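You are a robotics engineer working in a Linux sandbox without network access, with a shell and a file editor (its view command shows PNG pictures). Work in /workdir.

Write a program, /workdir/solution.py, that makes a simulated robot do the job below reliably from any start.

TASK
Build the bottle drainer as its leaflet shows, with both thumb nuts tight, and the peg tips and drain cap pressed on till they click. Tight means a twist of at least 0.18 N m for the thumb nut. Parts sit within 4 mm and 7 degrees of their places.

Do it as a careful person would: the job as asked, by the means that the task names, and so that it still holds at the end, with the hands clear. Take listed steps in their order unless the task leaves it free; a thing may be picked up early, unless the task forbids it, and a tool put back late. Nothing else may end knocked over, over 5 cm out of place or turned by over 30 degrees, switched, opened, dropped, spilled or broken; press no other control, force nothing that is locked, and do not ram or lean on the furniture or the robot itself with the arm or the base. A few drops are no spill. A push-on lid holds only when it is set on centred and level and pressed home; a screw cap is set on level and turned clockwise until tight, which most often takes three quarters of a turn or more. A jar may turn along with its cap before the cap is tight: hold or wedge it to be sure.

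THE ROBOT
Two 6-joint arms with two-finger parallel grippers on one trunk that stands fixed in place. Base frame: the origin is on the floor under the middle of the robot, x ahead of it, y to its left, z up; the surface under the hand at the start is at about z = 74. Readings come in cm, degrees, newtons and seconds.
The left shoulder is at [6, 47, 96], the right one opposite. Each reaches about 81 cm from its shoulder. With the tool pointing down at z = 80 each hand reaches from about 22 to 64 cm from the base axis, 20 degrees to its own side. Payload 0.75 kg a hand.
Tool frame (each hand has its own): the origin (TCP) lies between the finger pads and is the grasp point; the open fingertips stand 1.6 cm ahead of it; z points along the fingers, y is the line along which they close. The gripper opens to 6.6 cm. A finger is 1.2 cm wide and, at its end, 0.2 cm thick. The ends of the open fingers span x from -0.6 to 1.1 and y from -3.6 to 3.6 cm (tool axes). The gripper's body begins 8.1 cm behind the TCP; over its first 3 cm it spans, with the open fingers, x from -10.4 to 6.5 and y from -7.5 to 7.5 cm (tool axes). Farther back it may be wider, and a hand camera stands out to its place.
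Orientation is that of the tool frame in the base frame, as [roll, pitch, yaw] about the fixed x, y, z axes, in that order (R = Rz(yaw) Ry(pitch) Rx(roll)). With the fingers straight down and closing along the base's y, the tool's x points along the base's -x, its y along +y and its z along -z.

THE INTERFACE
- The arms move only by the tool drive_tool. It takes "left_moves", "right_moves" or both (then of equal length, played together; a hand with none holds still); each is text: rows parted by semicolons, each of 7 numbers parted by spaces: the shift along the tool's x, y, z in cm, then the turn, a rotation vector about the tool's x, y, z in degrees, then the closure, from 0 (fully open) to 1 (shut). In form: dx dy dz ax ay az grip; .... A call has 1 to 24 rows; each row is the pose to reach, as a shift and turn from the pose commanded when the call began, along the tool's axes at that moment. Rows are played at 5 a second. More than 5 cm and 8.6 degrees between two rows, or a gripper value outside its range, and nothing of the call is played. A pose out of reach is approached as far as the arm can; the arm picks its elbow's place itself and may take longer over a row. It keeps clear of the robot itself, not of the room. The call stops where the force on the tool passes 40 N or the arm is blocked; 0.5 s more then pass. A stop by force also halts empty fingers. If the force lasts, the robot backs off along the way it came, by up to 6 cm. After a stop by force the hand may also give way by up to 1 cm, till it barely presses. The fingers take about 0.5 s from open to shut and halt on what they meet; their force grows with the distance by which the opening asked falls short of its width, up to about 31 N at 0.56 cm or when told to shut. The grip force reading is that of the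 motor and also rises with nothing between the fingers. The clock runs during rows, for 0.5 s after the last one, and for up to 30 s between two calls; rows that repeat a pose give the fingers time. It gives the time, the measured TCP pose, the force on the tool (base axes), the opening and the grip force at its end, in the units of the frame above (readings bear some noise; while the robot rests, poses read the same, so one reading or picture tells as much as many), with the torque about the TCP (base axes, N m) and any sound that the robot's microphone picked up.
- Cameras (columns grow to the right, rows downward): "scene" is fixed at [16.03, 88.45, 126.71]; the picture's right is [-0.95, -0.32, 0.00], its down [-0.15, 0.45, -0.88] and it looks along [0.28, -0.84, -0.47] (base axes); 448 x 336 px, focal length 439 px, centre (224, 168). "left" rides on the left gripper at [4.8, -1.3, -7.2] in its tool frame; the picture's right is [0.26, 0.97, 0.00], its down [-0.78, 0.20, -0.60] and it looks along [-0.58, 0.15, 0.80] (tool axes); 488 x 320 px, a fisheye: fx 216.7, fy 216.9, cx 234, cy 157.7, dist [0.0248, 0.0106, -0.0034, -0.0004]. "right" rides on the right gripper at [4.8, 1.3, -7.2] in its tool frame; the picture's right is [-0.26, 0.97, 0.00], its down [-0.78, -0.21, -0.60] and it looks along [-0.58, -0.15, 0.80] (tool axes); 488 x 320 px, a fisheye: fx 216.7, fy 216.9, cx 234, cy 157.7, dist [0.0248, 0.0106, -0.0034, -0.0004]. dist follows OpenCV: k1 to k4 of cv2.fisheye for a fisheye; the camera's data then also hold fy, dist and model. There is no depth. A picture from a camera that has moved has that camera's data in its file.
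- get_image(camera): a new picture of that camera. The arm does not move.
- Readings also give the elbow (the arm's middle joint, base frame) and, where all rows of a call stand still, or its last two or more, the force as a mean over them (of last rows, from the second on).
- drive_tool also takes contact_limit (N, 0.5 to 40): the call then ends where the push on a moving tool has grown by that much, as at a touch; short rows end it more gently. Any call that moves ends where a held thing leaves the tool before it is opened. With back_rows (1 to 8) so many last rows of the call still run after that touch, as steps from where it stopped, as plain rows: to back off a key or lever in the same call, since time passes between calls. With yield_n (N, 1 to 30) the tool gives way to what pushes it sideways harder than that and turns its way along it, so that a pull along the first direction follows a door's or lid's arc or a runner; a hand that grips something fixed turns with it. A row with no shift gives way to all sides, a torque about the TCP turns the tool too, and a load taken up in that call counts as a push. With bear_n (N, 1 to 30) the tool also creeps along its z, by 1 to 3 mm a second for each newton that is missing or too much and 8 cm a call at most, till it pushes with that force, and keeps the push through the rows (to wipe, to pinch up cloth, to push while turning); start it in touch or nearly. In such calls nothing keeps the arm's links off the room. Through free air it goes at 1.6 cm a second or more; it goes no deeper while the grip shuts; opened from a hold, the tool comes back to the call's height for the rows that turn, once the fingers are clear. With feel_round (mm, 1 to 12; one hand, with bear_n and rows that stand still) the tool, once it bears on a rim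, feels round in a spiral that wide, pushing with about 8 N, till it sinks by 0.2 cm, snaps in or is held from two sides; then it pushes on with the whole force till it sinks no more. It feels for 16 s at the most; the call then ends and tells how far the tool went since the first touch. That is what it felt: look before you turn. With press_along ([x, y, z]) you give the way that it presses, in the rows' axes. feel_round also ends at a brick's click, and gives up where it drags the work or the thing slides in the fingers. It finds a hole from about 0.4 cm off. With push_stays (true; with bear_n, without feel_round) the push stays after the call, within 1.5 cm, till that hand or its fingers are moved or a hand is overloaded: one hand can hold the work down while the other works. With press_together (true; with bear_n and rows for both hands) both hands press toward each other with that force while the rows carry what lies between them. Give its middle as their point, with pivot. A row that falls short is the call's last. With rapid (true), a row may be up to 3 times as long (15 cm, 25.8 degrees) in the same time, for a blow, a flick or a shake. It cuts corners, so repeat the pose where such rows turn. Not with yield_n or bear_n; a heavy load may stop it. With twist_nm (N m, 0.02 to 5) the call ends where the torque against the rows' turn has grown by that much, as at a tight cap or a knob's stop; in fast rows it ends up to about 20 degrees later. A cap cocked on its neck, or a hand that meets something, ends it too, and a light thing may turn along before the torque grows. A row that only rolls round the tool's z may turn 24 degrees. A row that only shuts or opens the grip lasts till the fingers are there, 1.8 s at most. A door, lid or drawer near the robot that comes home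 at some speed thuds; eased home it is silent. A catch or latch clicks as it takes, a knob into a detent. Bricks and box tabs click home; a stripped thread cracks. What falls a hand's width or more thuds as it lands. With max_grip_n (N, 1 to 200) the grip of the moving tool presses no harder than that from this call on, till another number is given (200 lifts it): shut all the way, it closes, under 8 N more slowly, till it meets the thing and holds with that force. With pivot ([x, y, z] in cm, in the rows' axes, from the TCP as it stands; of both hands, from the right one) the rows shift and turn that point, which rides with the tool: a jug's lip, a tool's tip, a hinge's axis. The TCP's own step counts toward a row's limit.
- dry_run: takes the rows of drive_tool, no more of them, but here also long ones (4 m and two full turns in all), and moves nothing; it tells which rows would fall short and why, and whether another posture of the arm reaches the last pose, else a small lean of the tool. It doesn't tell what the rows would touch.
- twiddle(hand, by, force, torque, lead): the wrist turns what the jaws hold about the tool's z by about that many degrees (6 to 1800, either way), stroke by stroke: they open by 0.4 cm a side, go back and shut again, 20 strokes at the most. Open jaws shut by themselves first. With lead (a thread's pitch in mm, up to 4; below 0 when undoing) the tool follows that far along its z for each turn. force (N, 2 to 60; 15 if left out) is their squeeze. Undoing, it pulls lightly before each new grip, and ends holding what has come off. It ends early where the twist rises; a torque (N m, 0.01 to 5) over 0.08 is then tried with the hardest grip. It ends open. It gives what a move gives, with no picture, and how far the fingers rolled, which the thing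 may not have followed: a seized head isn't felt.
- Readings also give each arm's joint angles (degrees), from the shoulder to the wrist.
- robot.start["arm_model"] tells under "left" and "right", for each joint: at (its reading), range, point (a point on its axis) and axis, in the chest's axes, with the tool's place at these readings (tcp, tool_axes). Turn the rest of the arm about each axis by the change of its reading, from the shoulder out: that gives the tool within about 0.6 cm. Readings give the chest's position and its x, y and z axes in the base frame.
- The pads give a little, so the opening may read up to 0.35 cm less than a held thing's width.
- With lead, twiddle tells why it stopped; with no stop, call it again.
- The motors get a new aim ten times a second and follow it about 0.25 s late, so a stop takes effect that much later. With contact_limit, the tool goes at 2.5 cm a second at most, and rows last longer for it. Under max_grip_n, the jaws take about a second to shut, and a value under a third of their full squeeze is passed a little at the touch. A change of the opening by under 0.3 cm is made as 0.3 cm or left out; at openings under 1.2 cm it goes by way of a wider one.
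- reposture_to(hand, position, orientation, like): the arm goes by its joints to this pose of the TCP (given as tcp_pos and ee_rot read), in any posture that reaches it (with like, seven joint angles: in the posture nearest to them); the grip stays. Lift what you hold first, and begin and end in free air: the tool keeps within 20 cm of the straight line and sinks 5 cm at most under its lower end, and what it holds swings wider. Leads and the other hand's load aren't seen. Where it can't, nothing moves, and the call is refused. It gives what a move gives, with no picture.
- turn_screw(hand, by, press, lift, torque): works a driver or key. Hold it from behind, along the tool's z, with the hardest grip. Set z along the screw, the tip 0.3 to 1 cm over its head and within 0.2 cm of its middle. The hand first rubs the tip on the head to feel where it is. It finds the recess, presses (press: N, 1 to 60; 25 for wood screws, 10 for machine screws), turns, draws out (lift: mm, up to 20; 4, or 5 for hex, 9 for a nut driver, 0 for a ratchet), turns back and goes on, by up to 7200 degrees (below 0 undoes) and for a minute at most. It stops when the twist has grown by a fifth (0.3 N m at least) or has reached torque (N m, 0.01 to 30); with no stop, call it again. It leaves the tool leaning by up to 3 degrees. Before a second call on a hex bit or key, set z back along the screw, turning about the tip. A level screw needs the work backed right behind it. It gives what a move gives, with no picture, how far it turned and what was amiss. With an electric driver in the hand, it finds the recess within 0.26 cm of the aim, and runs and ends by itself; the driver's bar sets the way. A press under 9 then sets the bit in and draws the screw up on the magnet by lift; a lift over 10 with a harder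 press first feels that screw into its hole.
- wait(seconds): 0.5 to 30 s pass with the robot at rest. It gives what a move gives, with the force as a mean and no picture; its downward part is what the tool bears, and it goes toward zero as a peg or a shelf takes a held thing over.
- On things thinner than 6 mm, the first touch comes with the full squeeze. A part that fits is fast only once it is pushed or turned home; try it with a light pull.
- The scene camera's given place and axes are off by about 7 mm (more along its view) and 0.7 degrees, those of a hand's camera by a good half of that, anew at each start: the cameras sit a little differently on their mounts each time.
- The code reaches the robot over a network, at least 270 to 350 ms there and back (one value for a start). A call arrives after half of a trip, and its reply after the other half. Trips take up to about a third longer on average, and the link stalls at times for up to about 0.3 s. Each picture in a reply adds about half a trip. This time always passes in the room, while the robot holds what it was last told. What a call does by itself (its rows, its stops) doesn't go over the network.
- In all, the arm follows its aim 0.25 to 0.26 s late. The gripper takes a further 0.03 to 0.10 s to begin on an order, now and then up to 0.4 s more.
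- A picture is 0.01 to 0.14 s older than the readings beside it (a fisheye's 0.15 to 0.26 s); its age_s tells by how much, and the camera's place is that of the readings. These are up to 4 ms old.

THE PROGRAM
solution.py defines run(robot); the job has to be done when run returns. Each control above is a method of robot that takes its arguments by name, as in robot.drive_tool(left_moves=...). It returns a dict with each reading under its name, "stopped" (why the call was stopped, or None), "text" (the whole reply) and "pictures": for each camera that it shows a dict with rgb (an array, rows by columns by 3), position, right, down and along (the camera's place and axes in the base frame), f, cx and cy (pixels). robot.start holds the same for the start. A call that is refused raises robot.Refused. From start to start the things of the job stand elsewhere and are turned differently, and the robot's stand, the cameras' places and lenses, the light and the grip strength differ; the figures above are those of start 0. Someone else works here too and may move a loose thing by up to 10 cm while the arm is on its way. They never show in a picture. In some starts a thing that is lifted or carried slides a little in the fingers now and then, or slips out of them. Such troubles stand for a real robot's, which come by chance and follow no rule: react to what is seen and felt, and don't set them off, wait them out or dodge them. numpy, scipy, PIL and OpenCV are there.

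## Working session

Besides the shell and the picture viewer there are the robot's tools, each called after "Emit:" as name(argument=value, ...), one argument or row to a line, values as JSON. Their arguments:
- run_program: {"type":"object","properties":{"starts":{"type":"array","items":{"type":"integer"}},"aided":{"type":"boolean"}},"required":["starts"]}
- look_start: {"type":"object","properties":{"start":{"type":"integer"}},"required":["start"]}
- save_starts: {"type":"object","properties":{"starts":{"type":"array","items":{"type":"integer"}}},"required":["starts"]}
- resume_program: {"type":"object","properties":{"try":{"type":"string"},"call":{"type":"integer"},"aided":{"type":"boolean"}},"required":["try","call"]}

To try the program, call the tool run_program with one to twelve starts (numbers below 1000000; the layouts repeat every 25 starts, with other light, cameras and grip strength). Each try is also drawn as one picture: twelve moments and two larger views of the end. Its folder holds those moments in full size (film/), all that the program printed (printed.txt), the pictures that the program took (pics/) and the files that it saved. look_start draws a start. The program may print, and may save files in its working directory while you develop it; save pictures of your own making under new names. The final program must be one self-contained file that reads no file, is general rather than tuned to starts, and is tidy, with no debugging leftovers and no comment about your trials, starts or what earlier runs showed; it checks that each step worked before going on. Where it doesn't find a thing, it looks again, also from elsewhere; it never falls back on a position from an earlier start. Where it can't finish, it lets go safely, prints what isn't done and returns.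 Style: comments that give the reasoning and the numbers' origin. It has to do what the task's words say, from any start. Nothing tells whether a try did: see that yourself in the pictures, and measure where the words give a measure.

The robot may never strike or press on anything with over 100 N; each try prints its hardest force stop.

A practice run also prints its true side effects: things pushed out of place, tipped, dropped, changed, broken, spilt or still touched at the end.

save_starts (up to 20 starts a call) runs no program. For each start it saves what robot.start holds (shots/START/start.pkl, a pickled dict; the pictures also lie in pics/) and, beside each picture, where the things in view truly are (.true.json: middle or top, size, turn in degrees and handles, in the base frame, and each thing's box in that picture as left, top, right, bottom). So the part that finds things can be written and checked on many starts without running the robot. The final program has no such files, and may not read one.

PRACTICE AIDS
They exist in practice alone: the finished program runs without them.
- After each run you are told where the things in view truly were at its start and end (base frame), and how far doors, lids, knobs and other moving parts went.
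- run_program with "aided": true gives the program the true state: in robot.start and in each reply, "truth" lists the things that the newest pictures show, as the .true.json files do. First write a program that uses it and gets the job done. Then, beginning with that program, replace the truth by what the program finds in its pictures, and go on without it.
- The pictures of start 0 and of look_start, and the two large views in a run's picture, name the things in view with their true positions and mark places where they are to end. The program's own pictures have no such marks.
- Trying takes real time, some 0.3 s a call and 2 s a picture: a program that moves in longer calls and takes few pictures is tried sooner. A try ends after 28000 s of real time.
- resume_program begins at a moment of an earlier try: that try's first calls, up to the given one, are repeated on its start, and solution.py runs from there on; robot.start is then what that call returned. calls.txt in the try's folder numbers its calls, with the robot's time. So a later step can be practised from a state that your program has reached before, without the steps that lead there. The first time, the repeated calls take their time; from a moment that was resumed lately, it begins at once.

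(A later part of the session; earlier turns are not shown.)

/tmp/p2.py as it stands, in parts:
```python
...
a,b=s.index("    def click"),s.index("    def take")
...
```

Emit:
run_program(
  starts=[135,136,137,138,139,140,141,142,143,144,145,149],
)

```text
start 135: the program ran to its end; ended at 2654 s after 1103 calls; force stops 0; side effects: none; picture: runs/021_start135/film.png
truly, at the start (base frame, cm): drainer base middle [55.8, 3.7, 76.2], turned -86.0 degrees; saucer hoop middle [61.8, 39.9, 78.9], turned -5.0 degrees; bottle peg middle [54.5, -21.7, 80.8], turned -85.0 degrees; saucer hoop middle [61.4, 35.7, 78.9], turned -5.0 degrees; bottle peg middle [55.0, -27.7, 80.8], turned -85.0 degrees; saucer hoop middle [61.1, 31.5, 78.9], turned -5.0 degrees; bottle peg middle [60.4, -21.2, 80.8], turned -85.0 degrees; saucer hoop middle [60.6, 26.2, 78.9], turned -5.0 degrees; bottle peg middle [61.0, -27.1, 80.8], turned -85.0 degrees; square post middle [66.4, -20.6, 82.9], turned -85.0 degrees; square post middle [67.0, -26.6, 82.9], turned -85.0 degrees; cross bar middle [32.5, 4.5, 74.5], turned -90.0 degrees; cutlery box middle [38.3, 12.9, 77.6], turned 180.0 degrees; cutlery divider middle [34.8, 24.8, 79.0], turned -86.0 degrees; peg tip middle [38.0, 37.9, 75.1], turned 39.0 degrees; peg tip middle [47.2, 25.2, 75.1], turned -141.0 degrees
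truly, at the end (base frame, cm): drainer base middle [48.5, 1.8, 76.2], turned -88.0 degrees; saucer hoop middle [45.9, 5.3, 79.5], turned 2.0 degrees; bottle peg middle [49.1, 0.6, 81.4], turned -30.0 degrees; saucer hoop middle [45.8, 8.7, 79.5], turned 2.0 degrees; bottle peg middle [49.3, -4.4, 81.4], turned -57.0 degrees; saucer hoop middle [45.7, 12.1, 79.5], turned 2.0 degrees; bottle peg middle [42.7, -4.6, 81.4], turned -32.0 degrees; saucer hoop middle [45.6, 15.5, 79.5], turned 2.0 degrees; bottle peg middle [42.6, 0.3, 81.4], turned -92.0 degrees; square post middle [55.5, 14.0, 83.5], turned 89.0 degrees; square post middle [56.3, -10.0, 83.5], turned -92.0 degrees; cross bar middle [55.9, 2.1, 90.5], turned -88.0 degrees; cutlery box middle [48.5, -10.5, 78.6], turned 92.0 degrees; cutlery divider middle [48.4, -10.4, 79.9], turned -88.0 degrees; peg tip middle [42.6, 0.3, 87.9], turned -108.0 degrees; peg tip middle [49.1, 0.6, 87.9], turned -79.0 degrees
The bottle drainer is built.

start 136: the program ran to its end; ended at 2434 s after 1022 calls; force stops 0; side effects: none; picture: runs/021_start136/film.png
truly, at the start (base frame, cm): drainer base middle [52.3, 13.2, 76.2], turned -85.0 degrees; saucer hoop middle [55.1, 48.0, 78.9], turned -4.0 degrees; bottle peg middle [46.4, -8.7, 80.8], turned -106.0 degrees; saucer hoop middle [54.8, 43.9, 78.9], turned -4.0 degrees; bottle peg middle [44.7, -14.5, 80.8], turned -106.0 degrees; saucer hoop middle [54.6, 39.7, 78.9], turned -4.0 degrees; bottle peg middle [52.2, -10.4, 80.8], turned -106.0 degrees; saucer hoop middle [54.2, 34.4, 78.9], turned -4.0 degrees; bottle peg middle [50.5, -16.2, 80.8], turned -106.0 degrees; square post middle [57.9, -12.1, 82.9], turned -106.0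 degrees; square post middle [56.3, -17.9, 82.9], turned -106.0 degrees; cross bar middle [24.9, 6.9, 74.5], turned 92.0 degrees; cutlery box middle [32.7, 33.8, 77.6], turned -151.0 degrees; cutlery divider middle [38.1, 43.8, 79.0], turned -124.0 degrees; peg tip middle [30.4, 12.2, 75.1], turned -135.0 degrees; peg tip middle [35.5, 0.8, 75.1], turned 154.0 degrees
truly, at the end (base frame, cm): drainer base middle [39.6, 11.3, 76.2], turned -91.0 degrees; saucer hoop middle [37.2, 17.7, 79.5], turned -1.0 degrees; bottle peg middle [40.1, 5.1, 81.4], turned -91.0 degrees; saucer hoop middle [37.3, 21.2, 79.5], turned -1.0 degrees; bottle peg middle [40.1, 10.1, 81.4], turned -45.0 degrees; saucer hoop middle [37.3, 24.7, 79.5], turned -1.0 degrees; bottle peg middle [33.6, 5.2, 81.4], turned -92.0 degrees; saucer hoop middle [37.2, 14.3, 79.5], turned -1.0 degrees; bottle peg middle [33.6, 10.2, 81.4], turned -121.0 degrees; square post middle [46.9, -0.7, 83.5], turned -94.0 degrees; square post middle [47.2, 23.2, 83.5], turned -4.0 degrees; cross bar middle [47.0, 11.2, 90.5], turned 89.0 degrees; cutlery box middle [39.0, -1.0, 78.6], turned 89.0 degrees; cutlery divider middle [38.9, -1.0, 79.9], turned -91.0 degrees; peg tip middle [40.1, 5.1, 87.9], turned 90.0 degrees; peg tip middle [33.6, 5.2, 87.9], turned -29.0 degrees
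The bottle drainer is built.

start 137: the program ran to its end; ended at 2868 s after 1206 calls; force stops 0; side effects: none; picture: runs/021_start137/film.png
truly, at the start (base frame, cm): drainer base middle [59.2, 13.5, 76.2], turned -92.0 degrees; saucer hoop middle [62.5, 47.7, 78.9], turned 13.0 degrees; bottle peg middle [54.9, -15.6, 80.8], turned -64.0 degrees; saucer hoop middle [63.5, 43.6, 78.9], turned 13.0 degrees; bottle peg middle [57.6, -21.0, 80.8], turned -64.0 degrees; saucer hoop middle [64.4, 39.5, 78.9], turned 13.0 degrees; bottle peg middle [60.3, -13.0, 80.8], turned -64.0 degrees; saucer hoop middle [65.6, 34.4, 78.9], turned 13.0 degrees; bottle peg middle [63.0, -18.3, 80.8], turned -64.0 degrees; square post middle [65.7, -10.3, 82.9], turned -64.0 degrees; square post middle [68.3, -15.7, 82.9], turned -64.0 degrees; cross bar middle [36.9, 15.7, 74.5], turned -98.0 degrees; cutlery box middle [40.7, 37.8, 77.6], turned -18.0 degrees; cutlery divider middle [41.5, 47.5, 79.0], turned -79.0 degrees; peg tip middle [48.6, 39.2, 75.1], turned -172.0 degrees; peg tip middle [45.1, 22.4, 75.1], turned -135.0 degrees
truly, at the end (base frame, cm): drainer base middle [52.3, 13.0, 76.2], turned -87.0 degrees; saucer hoop middle [49.7, 16.1, 79.5], turned 2.0 degrees; bottle peg middle [52.9, 11.8, 81.4], turned -10.0 degrees; saucer hoop middle [49.6, 19.5, 79.5], turned 3.0 degrees; bottle peg middle [53.1, 6.8, 81.4], turned 4.0 degrees; saucer hoop middle [49.4, 22.6, 79.5], turned 3.0 degrees; bottle peg middle [46.4, 11.5, 81.4], turned 3.0 degrees; saucer hoop middle [49.2, 26.1, 79.5], turned 3.0 degrees; bottle peg middle [46.7, 6.5, 81.4], turned -9.0 degrees; square post middle [59.2, 25.3, 83.5], turned 91.0 degrees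; square post middle [60.3, 1.3, 83.5], turned 0.0 degrees; cross bar middle [59.7, 13.3, 90.5], turned -87.0 degrees; cutlery box middle [52.3, 0.7, 78.6], turned -87.0 degrees; cutlery divider middle [52.2, 0.6, 79.9], turned 93.0 degrees; peg tip middle [46.4, 11.5, 87.9], turned 87.0 degrees; peg tip middle [46.7, 6.5, 87.9], turned -133.0 degrees
Not done: a divider was not seen in its place at the end

start 138: the program ran to its end; ended at 2377 s after 1046 calls; force stops 0; side effects: none; picture: runs/021_start138/film.png
truly, at the start (base frame, cm): drainer base middle [52.1, 7.8, 76.2], turned -90.0 degrees; saucer hoop middle [51.7, 44.9, 78.9], turned 2.0 degrees; bottle peg middle [43.4, -17.8, 80.8], turned -77.0 degrees; saucer hoop middle [51.9, 40.7, 78.9], turned 2.0 degrees; bottle peg middle [44.7, -23.7, 80.8], turned -77.0 degrees; saucer hoop middle [52.0, 36.5, 78.9], turned 2.0 degrees; bottle peg middle [49.2, -16.5, 80.8], turned -77.0 degrees; saucer hoop middle [52.2, 31.2, 78.9], turned 2.0 degrees; bottle peg middle [50.5, -22.4, 80.8], turned -77.0 degrees; square post middle [55.1, -15.2, 82.9], turned -77.0 degrees; square post middle [56.4, -21.0, 82.9], turned -77.0 degrees; cross bar middle [28.9, 8.3, 74.5], turned -91.0 degrees; cutlery box middle [34.3, 28.4, 77.6], turned 66.0 degrees; cutlery divider middle [37.7, 37.6, 79.0], turned -68.0 degrees; peg tip middle [26.1, 26.6, 75.1], turned 110.0 degrees; peg tip middle [30.1, 38.5, 75.1], turned 174.0 degrees
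truly, at the end (base frame, cm): drainer base middle [43.6, 5.5, 76.2], turned -91.0 degrees; saucer hoop middle [41.3, 12.0, 79.5], turned 179.0 degrees; bottle peg middle [44.1, 4.3, 81.4], turned 4.0 degrees; saucer hoop middle [41.4, 15.9, 79.5], turned -1.0 degrees; bottle peg middle [37.6, 4.5, 81.4], turned -16.0 degrees; saucer hoop middle [41.5, 19.3, 79.5], turned -1.0 degrees; bottle peg middle [37.4, -0.6, 81.4], turned -34.0 degrees; saucer hoop middle [41.3, 8.9, 79.5], turned -2.0 degrees; bottle peg middle [44.0, -0.7, 81.4], turned -139.0 degrees; square post middle [51.3, 17.4, 83.5], turned -3.0 degrees; square post middle [50.8, -6.7, 83.5], turned -94.0 degrees; cross bar middle [51.1, 5.3, 90.5], turned 89.0 degrees; cutlery box middle [42.8, -6.7, 78.6], turned -91.0 degrees; cutlery divider middle [42.9, -6.8, 79.9], turned 88.0 degrees; peg tip middle [37.6, 4.5, 87.9], turned 2.0 degrees; peg tip middle [44.1, 4.3, 87.9], turned -67.0 degrees
The bottle drainer is built.

start 139: the program ran to its end; ended at 2537 s after 1061 calls; force stops 0; side effects: none; picture: runs/021_start139/film.png
truly, at the start (base frame, cm): drainer base middle [54.9, 2.5, 76.2], turned -91.0 degrees; saucer hoop middle [60.7, 38.7, 78.9], turned -9.0 degrees; bottle peg middle [48.5, -18.5, 80.8], turned -90.0 degrees; saucer hoop middle [60.0, 34.5, 78.9], turned -9.0 degrees; bottle peg middle [48.5, -24.5, 80.8], turned -90.0 degrees; saucer hoop middle [59.3, 30.4, 78.9], turned -9.0 degrees; bottle peg middle [54.5, -18.5, 80.8], turned -90.0 degrees; saucer hoop middle [58.4, 25.2, 78.9], turned -9.0 degrees; bottle peg middle [54.5, -24.5, 80.8], turned -90.0 degrees; square post middle [60.5, -18.5, 82.9], turned -90.0 degrees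; square post middle [60.5, -24.5, 82.9], turned -90.0 degrees; cross bar middle [30.2, 5.3, 74.5], turned -88.0 degrees; cutlery box middle [35.5, 24.0, 77.6], turned -170.0 degrees; cutlery divider middle [41.6, 33.9, 79.0], turned -61.0 degrees; peg tip middle [42.6, 22.6, 75.1], turned 177.0 degrees; peg tip middle [68.9, 15.8, 75.1], turned 102.0 degrees
truly, at the end (base frame, cm): drainer base middle [45.1, 3.1, 76.2], turned -94.0 degrees; saucer hoop middle [42.9, 6.2, 79.5], turned -4.0 degrees; bottle peg middle [39.1, 2.3, 81.4], turned -49.0 degrees; saucer hoop middle [43.1, 9.9, 79.5], turned -5.0 degrees; bottle peg middle [45.6, 1.8, 81.4], turned -95.0 degrees; saucer hoop middle [43.3, 13.0, 79.5], turned -4.0 degrees; bottle peg middle [38.7, -2.6, 81.4], turned -62.0 degrees; saucer hoop middle [43.6, 16.5, 79.5], turned -4.0 degrees; bottle peg middle [45.2, -3.1, 81.4], turned -140.0 degrees; square post middle [53.4, 14.5, 83.5], turned 84.0 degrees; square post middle [51.6, -9.5, 83.5], turned -97.0 degrees; cross bar middle [52.5, 2.5, 90.5], turned -94.0 degrees; cutlery box middle [43.8, -9.1, 78.6], turned -94.0 degrees; cutlery divider middle [43.8, -9.2, 79.9], turned 86.0 degrees; peg tip middle [45.6, 1.8, 87.9], turned -129.0 degrees; peg tip middle [39.1, 2.3, 87.9], turned 128.0 degrees
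The bottle drainer is built.

start 140: the program ran to its end; ended at 2406 s after 1045 calls; force stops 0; side effects: none; picture: runs/021_start140/film.png
truly, at the start (base frame, cm): drainer base middle [48.5, 4.5, 76.2], turned -90.0 degrees; saucer hoop middle [58.0, 39.5, 78.9], turned 2.0 degrees; bottle peg middle [52.2, -21.1, 80.8], turned -93.0 degrees; saucer hoop middle [58.1, 35.3, 78.9], turned 2.0 degrees; bottle peg middle [51.9, -27.1, 80.8], turned -93.0 degrees; saucer hoop middle [58.2, 31.1, 78.9], turned 2.0 degrees; bottle peg middle [58.2, -21.4, 80.8], turned -93.0 degrees; saucer hoop middle [58.4, 25.8, 78.9], turned 2.0 degrees; bottle peg middle [57.9, -27.4, 80.8], turned -93.0 degrees; square post middle [64.2, -21.7, 82.9], turned -93.0 degrees; square post middle [63.9, -27.7, 82.9], turned -93.0 degrees; cross bar middle [27.1, 3.5, 74.5], turned -96.0 degrees; cutlery box middle [29.8, 22.2, 77.6], turned 86.0 degrees; cutlery divider middle [42.0, 30.1, 79.0], turned -106.0 degrees; peg tip middle [36.7, 38.2, 75.1], turned -10.0 degrees; peg tip middle [41.0, -18.8, 75.1], turned 56.0 degrees
truly, at the end (base frame, cm): drainer base middle [42.1, 4.3, 76.2], turned -88.0 degrees; saucer hoop middle [39.3, 10.6, 79.5], turned 2.0 degrees; bottle peg middle [42.7, 3.1, 81.4], turned 5.0 degrees; saucer hoop middle [39.2, 14.0, 79.5], turned 2.0 degrees; bottle peg middle [36.2, 2.8, 81.4], turned -28.0 degrees; saucer hoop middle [39.1, 17.5, 79.5], turned 2.0 degrees; bottle peg middle [36.4, -2.2, 81.4], turned -31.0 degrees; saucer hoop middle [39.5, 7.4, 79.5], turned 2.0 degrees; bottle peg middle [42.9, -1.9, 81.4], turned -118.0 degrees; square post middle [49.0, 16.6, 83.5], turned 89.0 degrees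; square post middle [50.0, -7.4, 83.5], turned -91.0 degrees; cross bar middle [49.6, 4.5, 90.5], turned -88.0 degrees; cutlery box middle [42.1, -7.9, 78.6], turned 92.0 degrees; cutlery divider middle [42.1, -7.8, 79.9], turned -88.0 degrees; peg tip middle [42.7, 3.1, 87.9], turned -159.0 degrees; peg tip middle [42.9, -1.9, 87.9], turned 132.0 degrees
Trying again: the base has been moved
Not done: a divider was not seen in its place at the end

start 141: the program ran to its end; ended at 2659 s after 1119 calls; force stops 0; side effects: none; picture: runs/021_start141/film.png
truly, at the start (base frame, cm): drainer base middle [54.2, 14.6, 76.2], turned -90.0 degrees; saucer hoop middle [57.1, 47.6, 78.9], turned 2.0 degrees; bottle peg middle [54.9, -7.1, 80.8], turned -104.0 degrees; saucer hoop middle [57.2, 43.4, 78.9], turned 2.0 degrees; bottle peg middle [53.5, -12.9, 80.8], turned -104.0 degrees; saucer hoop middle [57.4, 39.2, 78.9], turned 2.0 degrees; bottle peg middle [60.7, -8.5, 80.8], turned -104.0 degrees; saucer hoop middle [57.6, 33.9, 78.9], turned 2.0 degrees; bottle peg middle [59.3, -14.4, 80.8], turned -104.0 degrees; square post middle [66.5, -9.9, 82.9], turned -104.0 degrees; square post middle [65.1, -15.8, 82.9], turned -104.0 degrees; cross bar middle [30.5, 7.6, 74.5], turned 80.0 degrees; cutlery box middle [36.5, 30.9, 77.6], turned 178.0 degrees; cutlery divider middle [32.4, 41.2, 79.0], turned -96.0 degrees; peg tip middle [37.5, 13.1, 75.1], turned -112.0 degrees; peg tip middle [38.8, 7.1, 75.1], turned -71.0 degrees
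truly, at the end (base frame, cm): drainer base middle [47.2, 14.2, 76.2], turned -93.0 degrees; saucer hoop middle [44.9, 17.3, 79.5], turned -3.0 degrees; bottle peg middle [41.2, 13.3, 81.4], turned -64.0 degrees; saucer hoop middle [45.1, 21.4, 79.5], turned -3.0 degrees; bottle peg middle [47.7, 13.0, 81.4], turned -46.0 degrees; saucer hoop middle [45.2, 24.1, 79.5], turned -3.0 degrees; bottle peg middle [41.0, 8.4, 81.4], turned -59.0 degrees; saucer hoop middle [45.4, 27.7, 79.5], turned 177.0 degrees; bottle peg middle [47.5, 8.0, 81.4], turned -124.0 degrees; square post middle [54.1, 1.9, 83.5], turned 84.0 degrees; square post middle [55.2, 25.9, 83.5], turned 84.0 degrees; cross bar middle [54.7, 13.9, 90.5], turned -93.0 degrees; cutlery box middle [46.1, 2.0, 78.6], turned -93.0 degrees; cutlery divider middle [46.1, 2.0, 79.9], turned 87.0 degrees; peg tip middle [47.5, 8.0, 87.9], turned -69.0 degrees; peg tip middle [41.0, 8.4, 87.9], turned -57.0 degrees
The bottle drainer is built.

start 142: the program ran to its end; ended at 2579 s after 1105 calls; force stops 0; side effects: none; picture: runs/021_start142/film.png
truly, at the start (base frame, cm): drainer base middle [53.8, 13.6, 76.2], turned -93.0 degrees; saucer hoop middle [57.9, 47.2, 78.9], turned -4.0 degrees; bottle peg middle [53.9, -8.8, 80.8], turned -98.0 degrees; saucer hoop middle [57.6, 43.0, 78.9], turned -4.0 degrees; bottle peg middle [53.0, -14.8, 80.8], turned -98.0 degrees; saucer hoop middle [57.4, 38.9, 78.9], turned -4.0 degrees; bottle peg middle [59.8, -9.7, 80.8], turned -98.0 degrees; saucer hoop middle [57.1, 33.6, 78.9], turned -4.0 degrees; bottle peg middle [58.9, -15.6, 80.8], turned -98.0 degrees; square post middle [65.7, -10.6, 82.9], turned -98.0 degrees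; square post middle [64.9, -16.5, 82.9], turned -98.0 degrees; cross bar middle [32.1, 13.5, 74.5], turned -89.0 degrees; cutlery box middle [45.8, 38.5, 77.6], turned -151.0 degrees; cutlery divider middle [32.9, 34.8, 79.0], turned -125.0 degrees; peg tip middle [70.6, 42.2, 75.1], turned 163.0 degrees; peg tip middle [36.2, 4.1, 75.1], turned 79.0 degrees
truly, at the end (base frame, cm): drainer base middle [46.8, 13.7, 76.2], turned -88.0 degrees; saucer hoop middle [44.2, 16.6, 79.5], turned 2.0 degrees; bottle peg middle [40.9, 12.3, 81.4], turned -43.0 degrees; saucer hoop middle [44.1, 20.1, 79.5], turned 2.0 degrees; bottle peg middle [47.4, 12.5, 81.4], turned -46.0 degrees; saucer hoop middle [44.1, 23.6, 79.5], turned 2.0 degrees; bottle peg middle [41.0, 7.3, 81.4], turned -76.0 degrees; saucer hoop middle [43.9, 26.8, 79.5], turned 2.0 degrees; bottle peg middle [47.5, 7.4, 81.4], turned -56.0 degrees; square post middle [54.5, 1.8, 83.5], turned -89.0 degrees; square post middle [53.9, 25.9, 83.5], turned 88.0 degrees; cross bar middle [54.2, 13.8, 90.5], turned 91.0 degrees; cutlery box middle [46.5, 1.4, 78.6], turned -88.0 degrees; cutlery divider middle [46.6, 1.3, 79.9], turned -88.0 degrees; peg tip middle [40.9, 12.3, 87.9], turned 85.0 degrees; peg tip middle [41.0, 7.3, 87.9], turned 37.0 degrees
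Trying again: the bottle peg did not enter its seat
The bottle drainer is built.

start 143: the program ran to its end; ended at 2734 s after 1135 calls; force stops 0; side effects: none; picture: runs/021_start143/film.png
truly, at the start (base frame, cm): drainer base middle [53.5, 4.5, 76.2], turned -90.0 degrees; saucer hoop middle [59.4, 37.1, 78.9], turned 2.0 degrees; bottle peg middle [49.5, -17.4, 80.8], turned -90.0 degrees; saucer hoop middle [59.5, 32.9, 78.9], turned 2.0 degrees; bottle peg middle [49.5, -23.4, 80.8], turned -90.0 degrees; saucer hoop middle [59.7, 28.7, 78.9], turned 2.0 degrees; bottle peg middle [55.5, -17.4, 80.8], turned -90.0 degrees; saucer hoop middle [59.8, 23.4, 78.9], turned 2.0 degrees; bottle peg middle [55.5, -23.4, 80.8], turned -90.0 degrees; square post middle [61.5, -17.4, 82.9], turned -90.0 degrees; square post middle [61.5, -23.3, 82.9], turned -90.0 degrees; cross bar middle [33.7, 5.7, 74.5], turned 85.0 degrees; cutlery box middle [39.4, 27.4, 77.6], turned 138.0 degrees; cutlery divider middle [45.7, 38.0, 79.0], turned -76.0 degrees; peg tip middle [30.2, 22.3, 75.1], turned -75.0 degrees; peg tip middle [68.7, 13.7, 75.1], turned 178.0 degrees
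truly, at the end (base frame, cm): drainer base middle [48.9, 4.4, 76.2], turned -92.0 degrees; saucer hoop middle [46.6, 7.7, 79.5], turned -2.0 degrees; bottle peg middle [49.4, 3.2, 81.4], turned -16.0 degrees; saucer hoop middle [46.7, 10.9, 79.5], turned -2.0 degrees; bottle peg middle [42.9, 3.5, 81.4], turned -18.0 degrees; saucer hoop middle [46.8, 14.3, 79.5], turned -2.0 degrees; bottle peg middle [42.7, -1.5, 81.4], turned -62.0 degrees; saucer hoop middle [47.0, 17.7, 79.5], turned -2.0 degrees; bottle peg middle [49.2, -1.7, 81.4], turned -124.0 degrees; square post middle [56.8, 16.1, 83.5], turned 85.0 degrees; square post middle [55.8, -7.9, 83.5], turned -96.0 degrees; cross bar middle [56.3, 4.2, 90.5], turned 88.0 degrees; cutlery box middle [47.8, -7.8, 78.6], turned -92.0 degrees; cutlery divider middle [47.7, -7.8, 79.9], turned 88.0 degrees; peg tip middle [42.7, -1.5, 87.9], turned 28.0 degrees; peg tip middle [42.9, 3.5, 87.9], turned -134.0 degrees
The bottle drainer is built.

start 144: the program ran to its end; ended at 2846 s after 1220 calls; force stops 0; side effects: none; picture: runs/021_start144/film.png
truly, at the start (base frame, cm): drainer base middle [54.7, 15.3, 76.2], turned -87.0 degrees; saucer hoop middle [58.2, 49.0, 78.9], turned 5.0 degrees; bottle peg middle [48.4, -12.1, 80.8], turned -68.0 degrees; saucer hoop middle [58.6, 44.8, 78.9], turned 5.0 degrees; bottle peg middle [50.6, -17.7, 80.8], turned -68.0 degrees; saucer hoop middle [59.0, 40.6, 78.9], turned 5.0 degrees; bottle peg middle [53.9, -9.9, 80.8], turned -68.0 degrees; saucer hoop middle [59.4, 35.3, 78.9], turned 5.0 degrees; bottle peg middle [56.2, -15.4, 80.8], turned -68.0 degrees; square post middle [59.5, -7.6, 82.9], turned -68.0 degrees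; square post middle [61.7, -13.2, 82.9], turned -68.0 degrees; cross bar middle [36.3, 10.7, 74.5], turned -97.0 degrees; cutlery box middle [44.1, 36.9, 77.6], turned -88.0 degrees; cutlery divider middle [35.9, 44.7, 79.0], turned -107.0 degrees; peg tip middle [44.2, 49.4, 75.1], turned -72.0 degrees; peg tip middle [70.1, 27.1, 75.1], turned 0.0 degrees
truly, at the end (base frame, cm): drainer base middle [52.8, 15.3, 76.2], turned -88.0 degrees; saucer hoop middle [50.1, 18.3, 79.5], turned 2.0 degrees; bottle peg middle [53.3, 14.1, 81.4], turned 2.0 degrees; saucer hoop middle [50.1, 21.6, 79.5], turned 2.0 degrees; bottle peg middle [46.8, 14.0, 81.4], turned 3.0 degrees; saucer hoop middle [50.0, 25.1, 79.5], turned 2.0 degrees; bottle peg middle [53.4, 9.2, 81.4], turned -10.0 degrees; saucer hoop middle [49.9, 28.4, 79.5], turned 2.0 degrees; bottle peg middle [46.9, 9.0, 81.4], turned 3.0 degrees; square post middle [59.8, 27.6, 83.5], turned -1.0 degrees; square post middle [60.5, 3.5, 83.5], turned 89.0 degrees; cross bar middle [60.1, 15.6, 90.5], turned -88.0 degrees; cutlery box middle [52.7, 3.1, 78.6], turned 92.0 degrees; cutlery divider middle [52.7, 3.0, 79.9], turned 92.0 degrees; peg tip middle [53.3, 14.1, 87.9], turned 140.0 degrees; peg tip middle [53.4, 9.2, 87.9], turned 168.0 degrees
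The bottle drainer is built.

start 145: the program ran to its end; ended at 3086 s after 1272 calls; force stops 0; side effects: none; picture: runs/021_start145/film.png
truly, at the start (base frame, cm): drainer base middle [61.8, 10.3, 76.2], turned -94.0 degrees; saucer hoop middle [62.5, 45.1, 78.9], turned 5.0 degrees; bottle peg middle [49.6, -11.7, 80.8], turned -99.0 degrees; saucer hoop middle [62.8, 41.0, 78.9], turned 5.0 degrees; bottle peg middle [48.7, -17.6, 80.8], turned -99.0 degrees; saucer hoop middle [63.2, 36.8, 78.9], turned 5.0 degrees; bottle peg middle [55.5, -12.6, 80.8], turned -99.0 degrees; saucer hoop middle [63.6, 31.5, 78.9], turned 5.0 degrees; bottle peg middle [54.6, -18.5, 80.8], turned -99.0 degrees; square post middle [61.5, -13.5, 82.9], turned -99.0 degrees; square post middle [60.6, -19.4, 82.9], turned -99.0 degrees; cross bar middle [38.2, 10.5, 74.5], turned -90.0 degrees; cutlery box middle [50.9, 31.8, 77.6], turned -84.0 degrees; cutlery divider middle [51.5, 43.7, 79.0], turned -79.0 degrees; peg tip middle [37.1, -6.2, 75.1], turned -142.0 degrees; peg tip middle [50.1, 37.7, 75.1], turned 171.0 degrees
truly, at the end (base frame, cm): drainer base middle [53.7, 10.6, 76.2], turned -90.0 degrees; saucer hoop middle [51.2, 13.6, 79.5], turned 0.0 degrees; bottle peg middle [54.2, 9.4, 81.4], turned -55.0 degrees; saucer hoop middle [51.2, 17.0, 79.5], turned 0.0 degrees; bottle peg middle [54.2, 4.4, 81.4], turned -33.0 degrees; saucer hoop middle [51.2, 20.4, 79.5], turned 0.0 degrees; bottle peg middle [47.8, 4.4, 81.4], turned -46.0 degrees; saucer hoop middle [51.2, 24.0, 79.5], turned 0.0 degrees; bottle peg middle [47.7, 9.4, 81.4], turned -125.0 degrees; square post middle [61.1, 22.7, 83.5], turned -2.0 degrees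; square post middle [61.2, -1.4, 83.5], turned 178.0 degrees; cross bar middle [61.1, 10.7, 90.5], turned -90.0 degrees; cutlery box middle [53.3, -1.7, 78.6], turned -90.0 degrees; cutlery divider middle [53.3, -1.6, 79.9], turned -90.0 degrees; peg tip middle [47.7, 9.4, 87.9], turned -127.0 degrees; peg tip middle [47.7, 4.4, 87.9], turned 35.0 degrees
The bottle drainer is built.

start 149: the program ran to its end; ended at 2606 s after 1070 calls; force stops 0; side effects: none; picture: runs/021_start149/film.png
truly, at the start (base frame, cm): drainer base middle [50.7, 13.1, 76.2], turned -88.0 degrees; saucer hoop middle [58.3, 48.0, 78.9], turned -12.0 degrees; bottle peg middle [39.4, -9.8, 80.8], turned -104.0 degrees; saucer hoop middle [57.4, 43.9, 78.9], turned -12.0 degrees; bottle peg middle [38.0, -15.6, 80.8], turned -104.0 degrees; saucer hoop middle [56.5, 39.8, 78.9], turned -12.0 degrees; bottle peg middle [45.2, -11.2, 80.8], turned -104.0 degrees; saucer hoop middle [55.3, 34.6, 78.9], turned -12.0 degrees; bottle peg middle [43.8, -17.1, 80.8], turned -104.0 degrees; square post middle [51.0, -12.6, 82.9], turned -104.0 degrees; square post middle [49.6, -18.5, 82.9], turned -104.0 degrees; cross bar middle [25.1, 22.1, 74.5], turned 92.0 degrees; cutlery box middle [39.1, 34.6, 77.6], turned -77.0 degrees; cutlery divider middle [36.9, 49.0, 79.0], turned -85.0 degrees; peg tip middle [38.8, 42.0, 75.1], turned -65.0 degrees; peg tip middle [27.5, 40.8, 75.1], turned -36.0 degrees
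truly, at the end (base frame, cm): drainer base middle [39.8, 11.5, 76.2], turned -90.0 degrees; saucer hoop middle [37.2, 18.0, 79.5], turned 0.0 degrees; bottle peg middle [40.3, 10.4, 81.4], turned -33.0 degrees; saucer hoop middle [37.2, 21.3, 79.5], turned 0.0 degrees; bottle peg middle [33.8, 10.2, 81.4], turned -15.0 degrees; saucer hoop middle [37.2, 24.9, 79.5], turned 0.0 degrees; bottle peg middle [33.8, 5.2, 81.4], turned -75.0 degrees; saucer hoop middle [37.3, 14.5, 79.5], turned 0.0 degrees; bottle peg middle [40.3, 5.3, 81.4], turned -164.0 degrees; square post middle [47.1, 23.6, 83.5], turned -92.0 degrees; square post middle [47.3, -0.4, 83.5], turned -3.0 degrees; cross bar middle [47.2, 11.6, 90.5], turned -89.0 degrees; cutlery box middle [39.4, -0.8, 78.6], turned -90.0 degrees; cutlery divider middle [39.5, -0.8, 79.9], turned -90.0 degrees; peg tip middle [40.3, 5.3, 87.9], turned 133.0 degrees; peg tip middle [33.8, 10.2, 87.9], turned 84.0 degrees
Trying again: the thumb nut was not gripped
The bottle drainer is built.
```

```bash
cd /workdir && grep -n "not seen in its place" -B45 -A25 solution.py; ls runs/021_start137/pics | sort -n | tail -12; ls runs/021_start140/pics | sort -n | tail -12
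```

```text
2335-        handling, goal = HANDLING[kind], self.scene.base.pose @ place
2336-        held = [arm.held for arm in self.arms if arm.held]
2337-        loose = [thing for thing in self.scene.of(kind) if thing.place is None]
2338-        things = held or self.scene.loose_at(kind, place)
2339-        if held and held[0].kind is not kind:
2340-            raise Failed('a hand still holds the %s' % held[0].kind.name)
2341-        if not loose:
2342-            raise Failed('no %s was found' % kind.name)
2343-        if not things and any(thing.fallen() for thing in loose):
2344-            handling.allow(handling.spots + handling.spare)
2345-        things = things or [thing for thing in loose if not (thing.fallen() and kind in (*SMALL, BOX))]
2346-        if not things:
2347-            self.stand_up(loose[0])
2348-            raise Failed('the %s had to be stood up first' % kind.name)
2349-        routes = {thing: self.route(thing, goal, handling.entry + 2) for thing in things}
2350-        thing = min(routes, key=lambda each: routes[each][0] - 20 * each.fallen())  # a fallen one may lie in the way
2351-        return thing, routes[thing][1]
2352-
2353-    def fit(self, kind, places):
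2354-        """Fit a part in the first of some places, and strike that off."""
2355-        scene = self.scene
2356-        if held := self.arms[0].held or self.arms[1].held:  # it may have shifted so that it only suits another place
2357-            places.sort(key=lambda place: not self.route(held, scene.base.pose @ place, HANDLING[kind].entry + 2)[1])
2358-        elif displacement(self.chosen_stand, scene.base.pose) > 3:
2359-            self.set_up()
2360-        place, goal = places[0], scene.base.pose @ places[0]
2361-        for thing in scene.loose_at(kind, place):
2362-            if (thing.pose - goal)[2, 3] < leeway(kind) and kind not in CLICKING:
2363-                scene.mount(thing, place)
2364-        if not scene.fitted(kind, place):
2365-            thing, legs = self.choose(kind, place)
2366-            leg = self.fetch(thing, legs)
2367-            self.insert(thing, leg.arm, place @ inv(goal) @ leg.end)
2368-        if kind is NUT:
2369-            self.tighten(*scene.fitted(kind, place))
2370-        del places[0]
2371-
2372-    def inspect(self):
2373-        """Look at the finished work from both sides, and bring the hands clear."""
2374-        middle, pictures = self.scene.base.pose[:2, 3], []
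2375-        for arm in self.arms:
2376-            arm.jaws(OPENING, rows=0)
2377-            pictures += [self.snap(arm, searching=True) for x, y, roll in ((-8, 8, 0), (4, 14, 70), (4, -2, -70))
2378-                         if self.look_down(arm, *(middle + (x, arm.sign * y)), arm.sign * roll, 20, height=104)]
2379-            self.travel(arm, self.home(arm))
2380:        self.undone += ['a %s was not seen in its place at the end' % thing.kind.name
2381-                        for thing in self.scene.built()[1:] if not self.is_seated(thing, pictures)]
2382-
2383-    def fit_all(self, kind):
2384-        """One step of the leaflet. A place that defies all attempts gets one more round after the others."""
2385-        scene = self.scene
2386-        places = [place for place in HANDLING[kind].places
2387-                  if kind not in RESTS_ON or len(self.bearers(kind, place)) == len(feet(kind))]
2388-        if kind is NUT and not scene.fitted(BAR, *HANDLING[BAR].places):
2389-            places = []
2390-        unborne = len(HANDLING[kind].places) - len(places)
2391-        # The far places first, so that the arm need not reach over the parts that it has fitted.
2392-        side = np.mean([thing.origin[1, 3] for thing in scene.of(kind)] or [0])
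2393-        places.sort(key=lambda place: -norm(apply(scene.base.pose, place[:3, 3]) - self.arms[int(side < 0)].shoulder))
2394-        for _ in range(len(places) + 1):
2395-            if places and not self.insist(self.fit, kind, places):
2396-                places.append(places.pop(0))
2397-                if not self.insist(self.recover, True):
2398-                    raise Failed('the hands could not be freed, so all from the %s on is left undone' % kind.name)
2399-        self.undone += ['a %s is not %s' % (kind.name, 'tight' if kind is NUT else 'fitted')] * (unborne + len(places))
2400-
2401-    def build(self):
2402-        scene = self.scene
2403-        self.chosen_stand = scene.base.pose
2404-        if any(map(scene.lacks, ORDER)):
2405-            self.insist(self.look_again, scene.base.pose[:3, 3])
1266_left.json
1266_left.png
1268_left.json
1268_left.png
1271_left.json
1271_left.png
1274_right.json
1274_right.png
1276_right.json
1276_right.png
1278_right.json
1278_right.png
1099_left.json
1099_left.png
1101_left.json
1101_left.png
1105_left.json
1105_left.png
1108_right.json
1108_right.png
1110_right.json
1110_right.png
1113_right.json
1113_right.png
```

View /workdir/runs/021_start137/film.png

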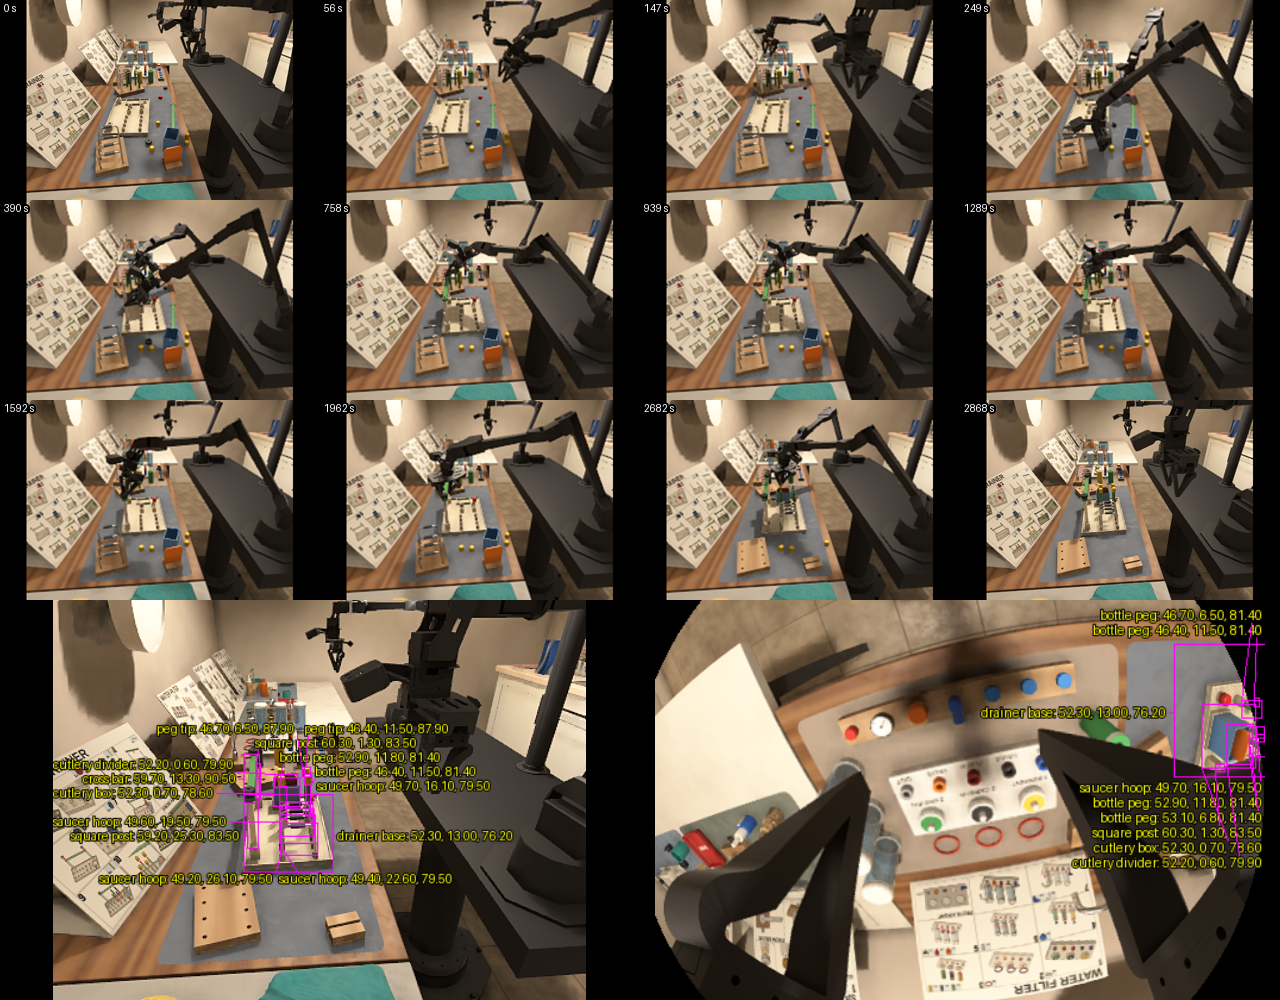

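```bash
cd /workdir && grep -n "def is_seated" -A32 solution.py; grep -n "is_seated" solution.py; python - <<'E'
import cv2,glob,numpy as np
rows=[]
for s in (137,140):
    fs=sorted(glob.glob(f'runs/021_start{s}/pics/*.png'),key=lambda f:int(f.split('/')[-1].split('_')[0]))[-6:]
    im=[cv2.imread(f) for f in fs]
    rows+= [np.hstack(im[:3]),np.hstack(im[3:])]
cv2.imwrite('v/a.png',np.vstack(rows))
E
```

```text
2120:    def is_seated(self, thing, pictures):
2121-        self.settle(pictures)
2122-        cover = Solid(self.scene.pieces([thing]))
2123-        T, share, _ = fit_thing(thing.kind, thing.pose, pictures, SEATED_SIZES, None, cover, 0.3)
2124-        return share > sure(thing.kind) and (T - thing.pose)[2, 3] < leeway(thing.kind)
2125-
2126-    def confirm(self, thing):
2127-        """See that a part sits in its place, in doubt from more sides; if it does not, it counts as loose again."""
2128-        pictures = [self.snap(arm) for arm in self.arms]
2129-        if not self.is_seated(thing, pictures):
2130-            points = apply(thing.pose, np.outer((0.5, 1), thing.kind.height * EZ))
2131-            for arm in self.arms:
2132-                pictures.append(self.observe(arm, points, pictures, but=[thing]))
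2133-            if not self.is_seated(thing, pictures):
2134-                thing.place = None
2135-                raise Failed('the %s does not sit in its place' % thing.kind.name)
2136-
2137-    def insert(self, thing, arm, place):
2138-        kind, scene = thing.kind, self.scene
2139-        self.last_place = apply(scene.base.pose, place[:3, 3])
2140-        q = arm.solve(self.tool_at(arm, place, np.r_[0, HANDLING[kind].entry + np.arange(2, 4.6, 0.5)][:, None]))
2141-        good = (arm.slack(q) > 1) & (self.clearance(arm, q, self.obstacles(), arm.width) > 0.3)
2142-        good[:2] = True
2143-        above = q[good.cumprod().sum() - 1]
2144-        self.make_room(arm, [q[0], above], arm.width + AJAR, kind, arm.grasp)
2145-        self.travel(arm, above)
2146-        arm.clicks = 0
2147-        try:
2148-            seat = self.enter(arm, place)
2149-            if kind in CLICKING:
2150-                self.click_on(arm, seat)
2151-            elif kind is not NUT:
2152-                self.push_home(arm, seat)
2120:    def is_seated(self, thing, pictures):
2129:        if not self.is_seated(thing, pictures):
2133:            if not self.is_seated(thing, pictures):
2381:                        for thing in self.scene.built()[1:] if not self.is_seated(thing, pictures)]
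```

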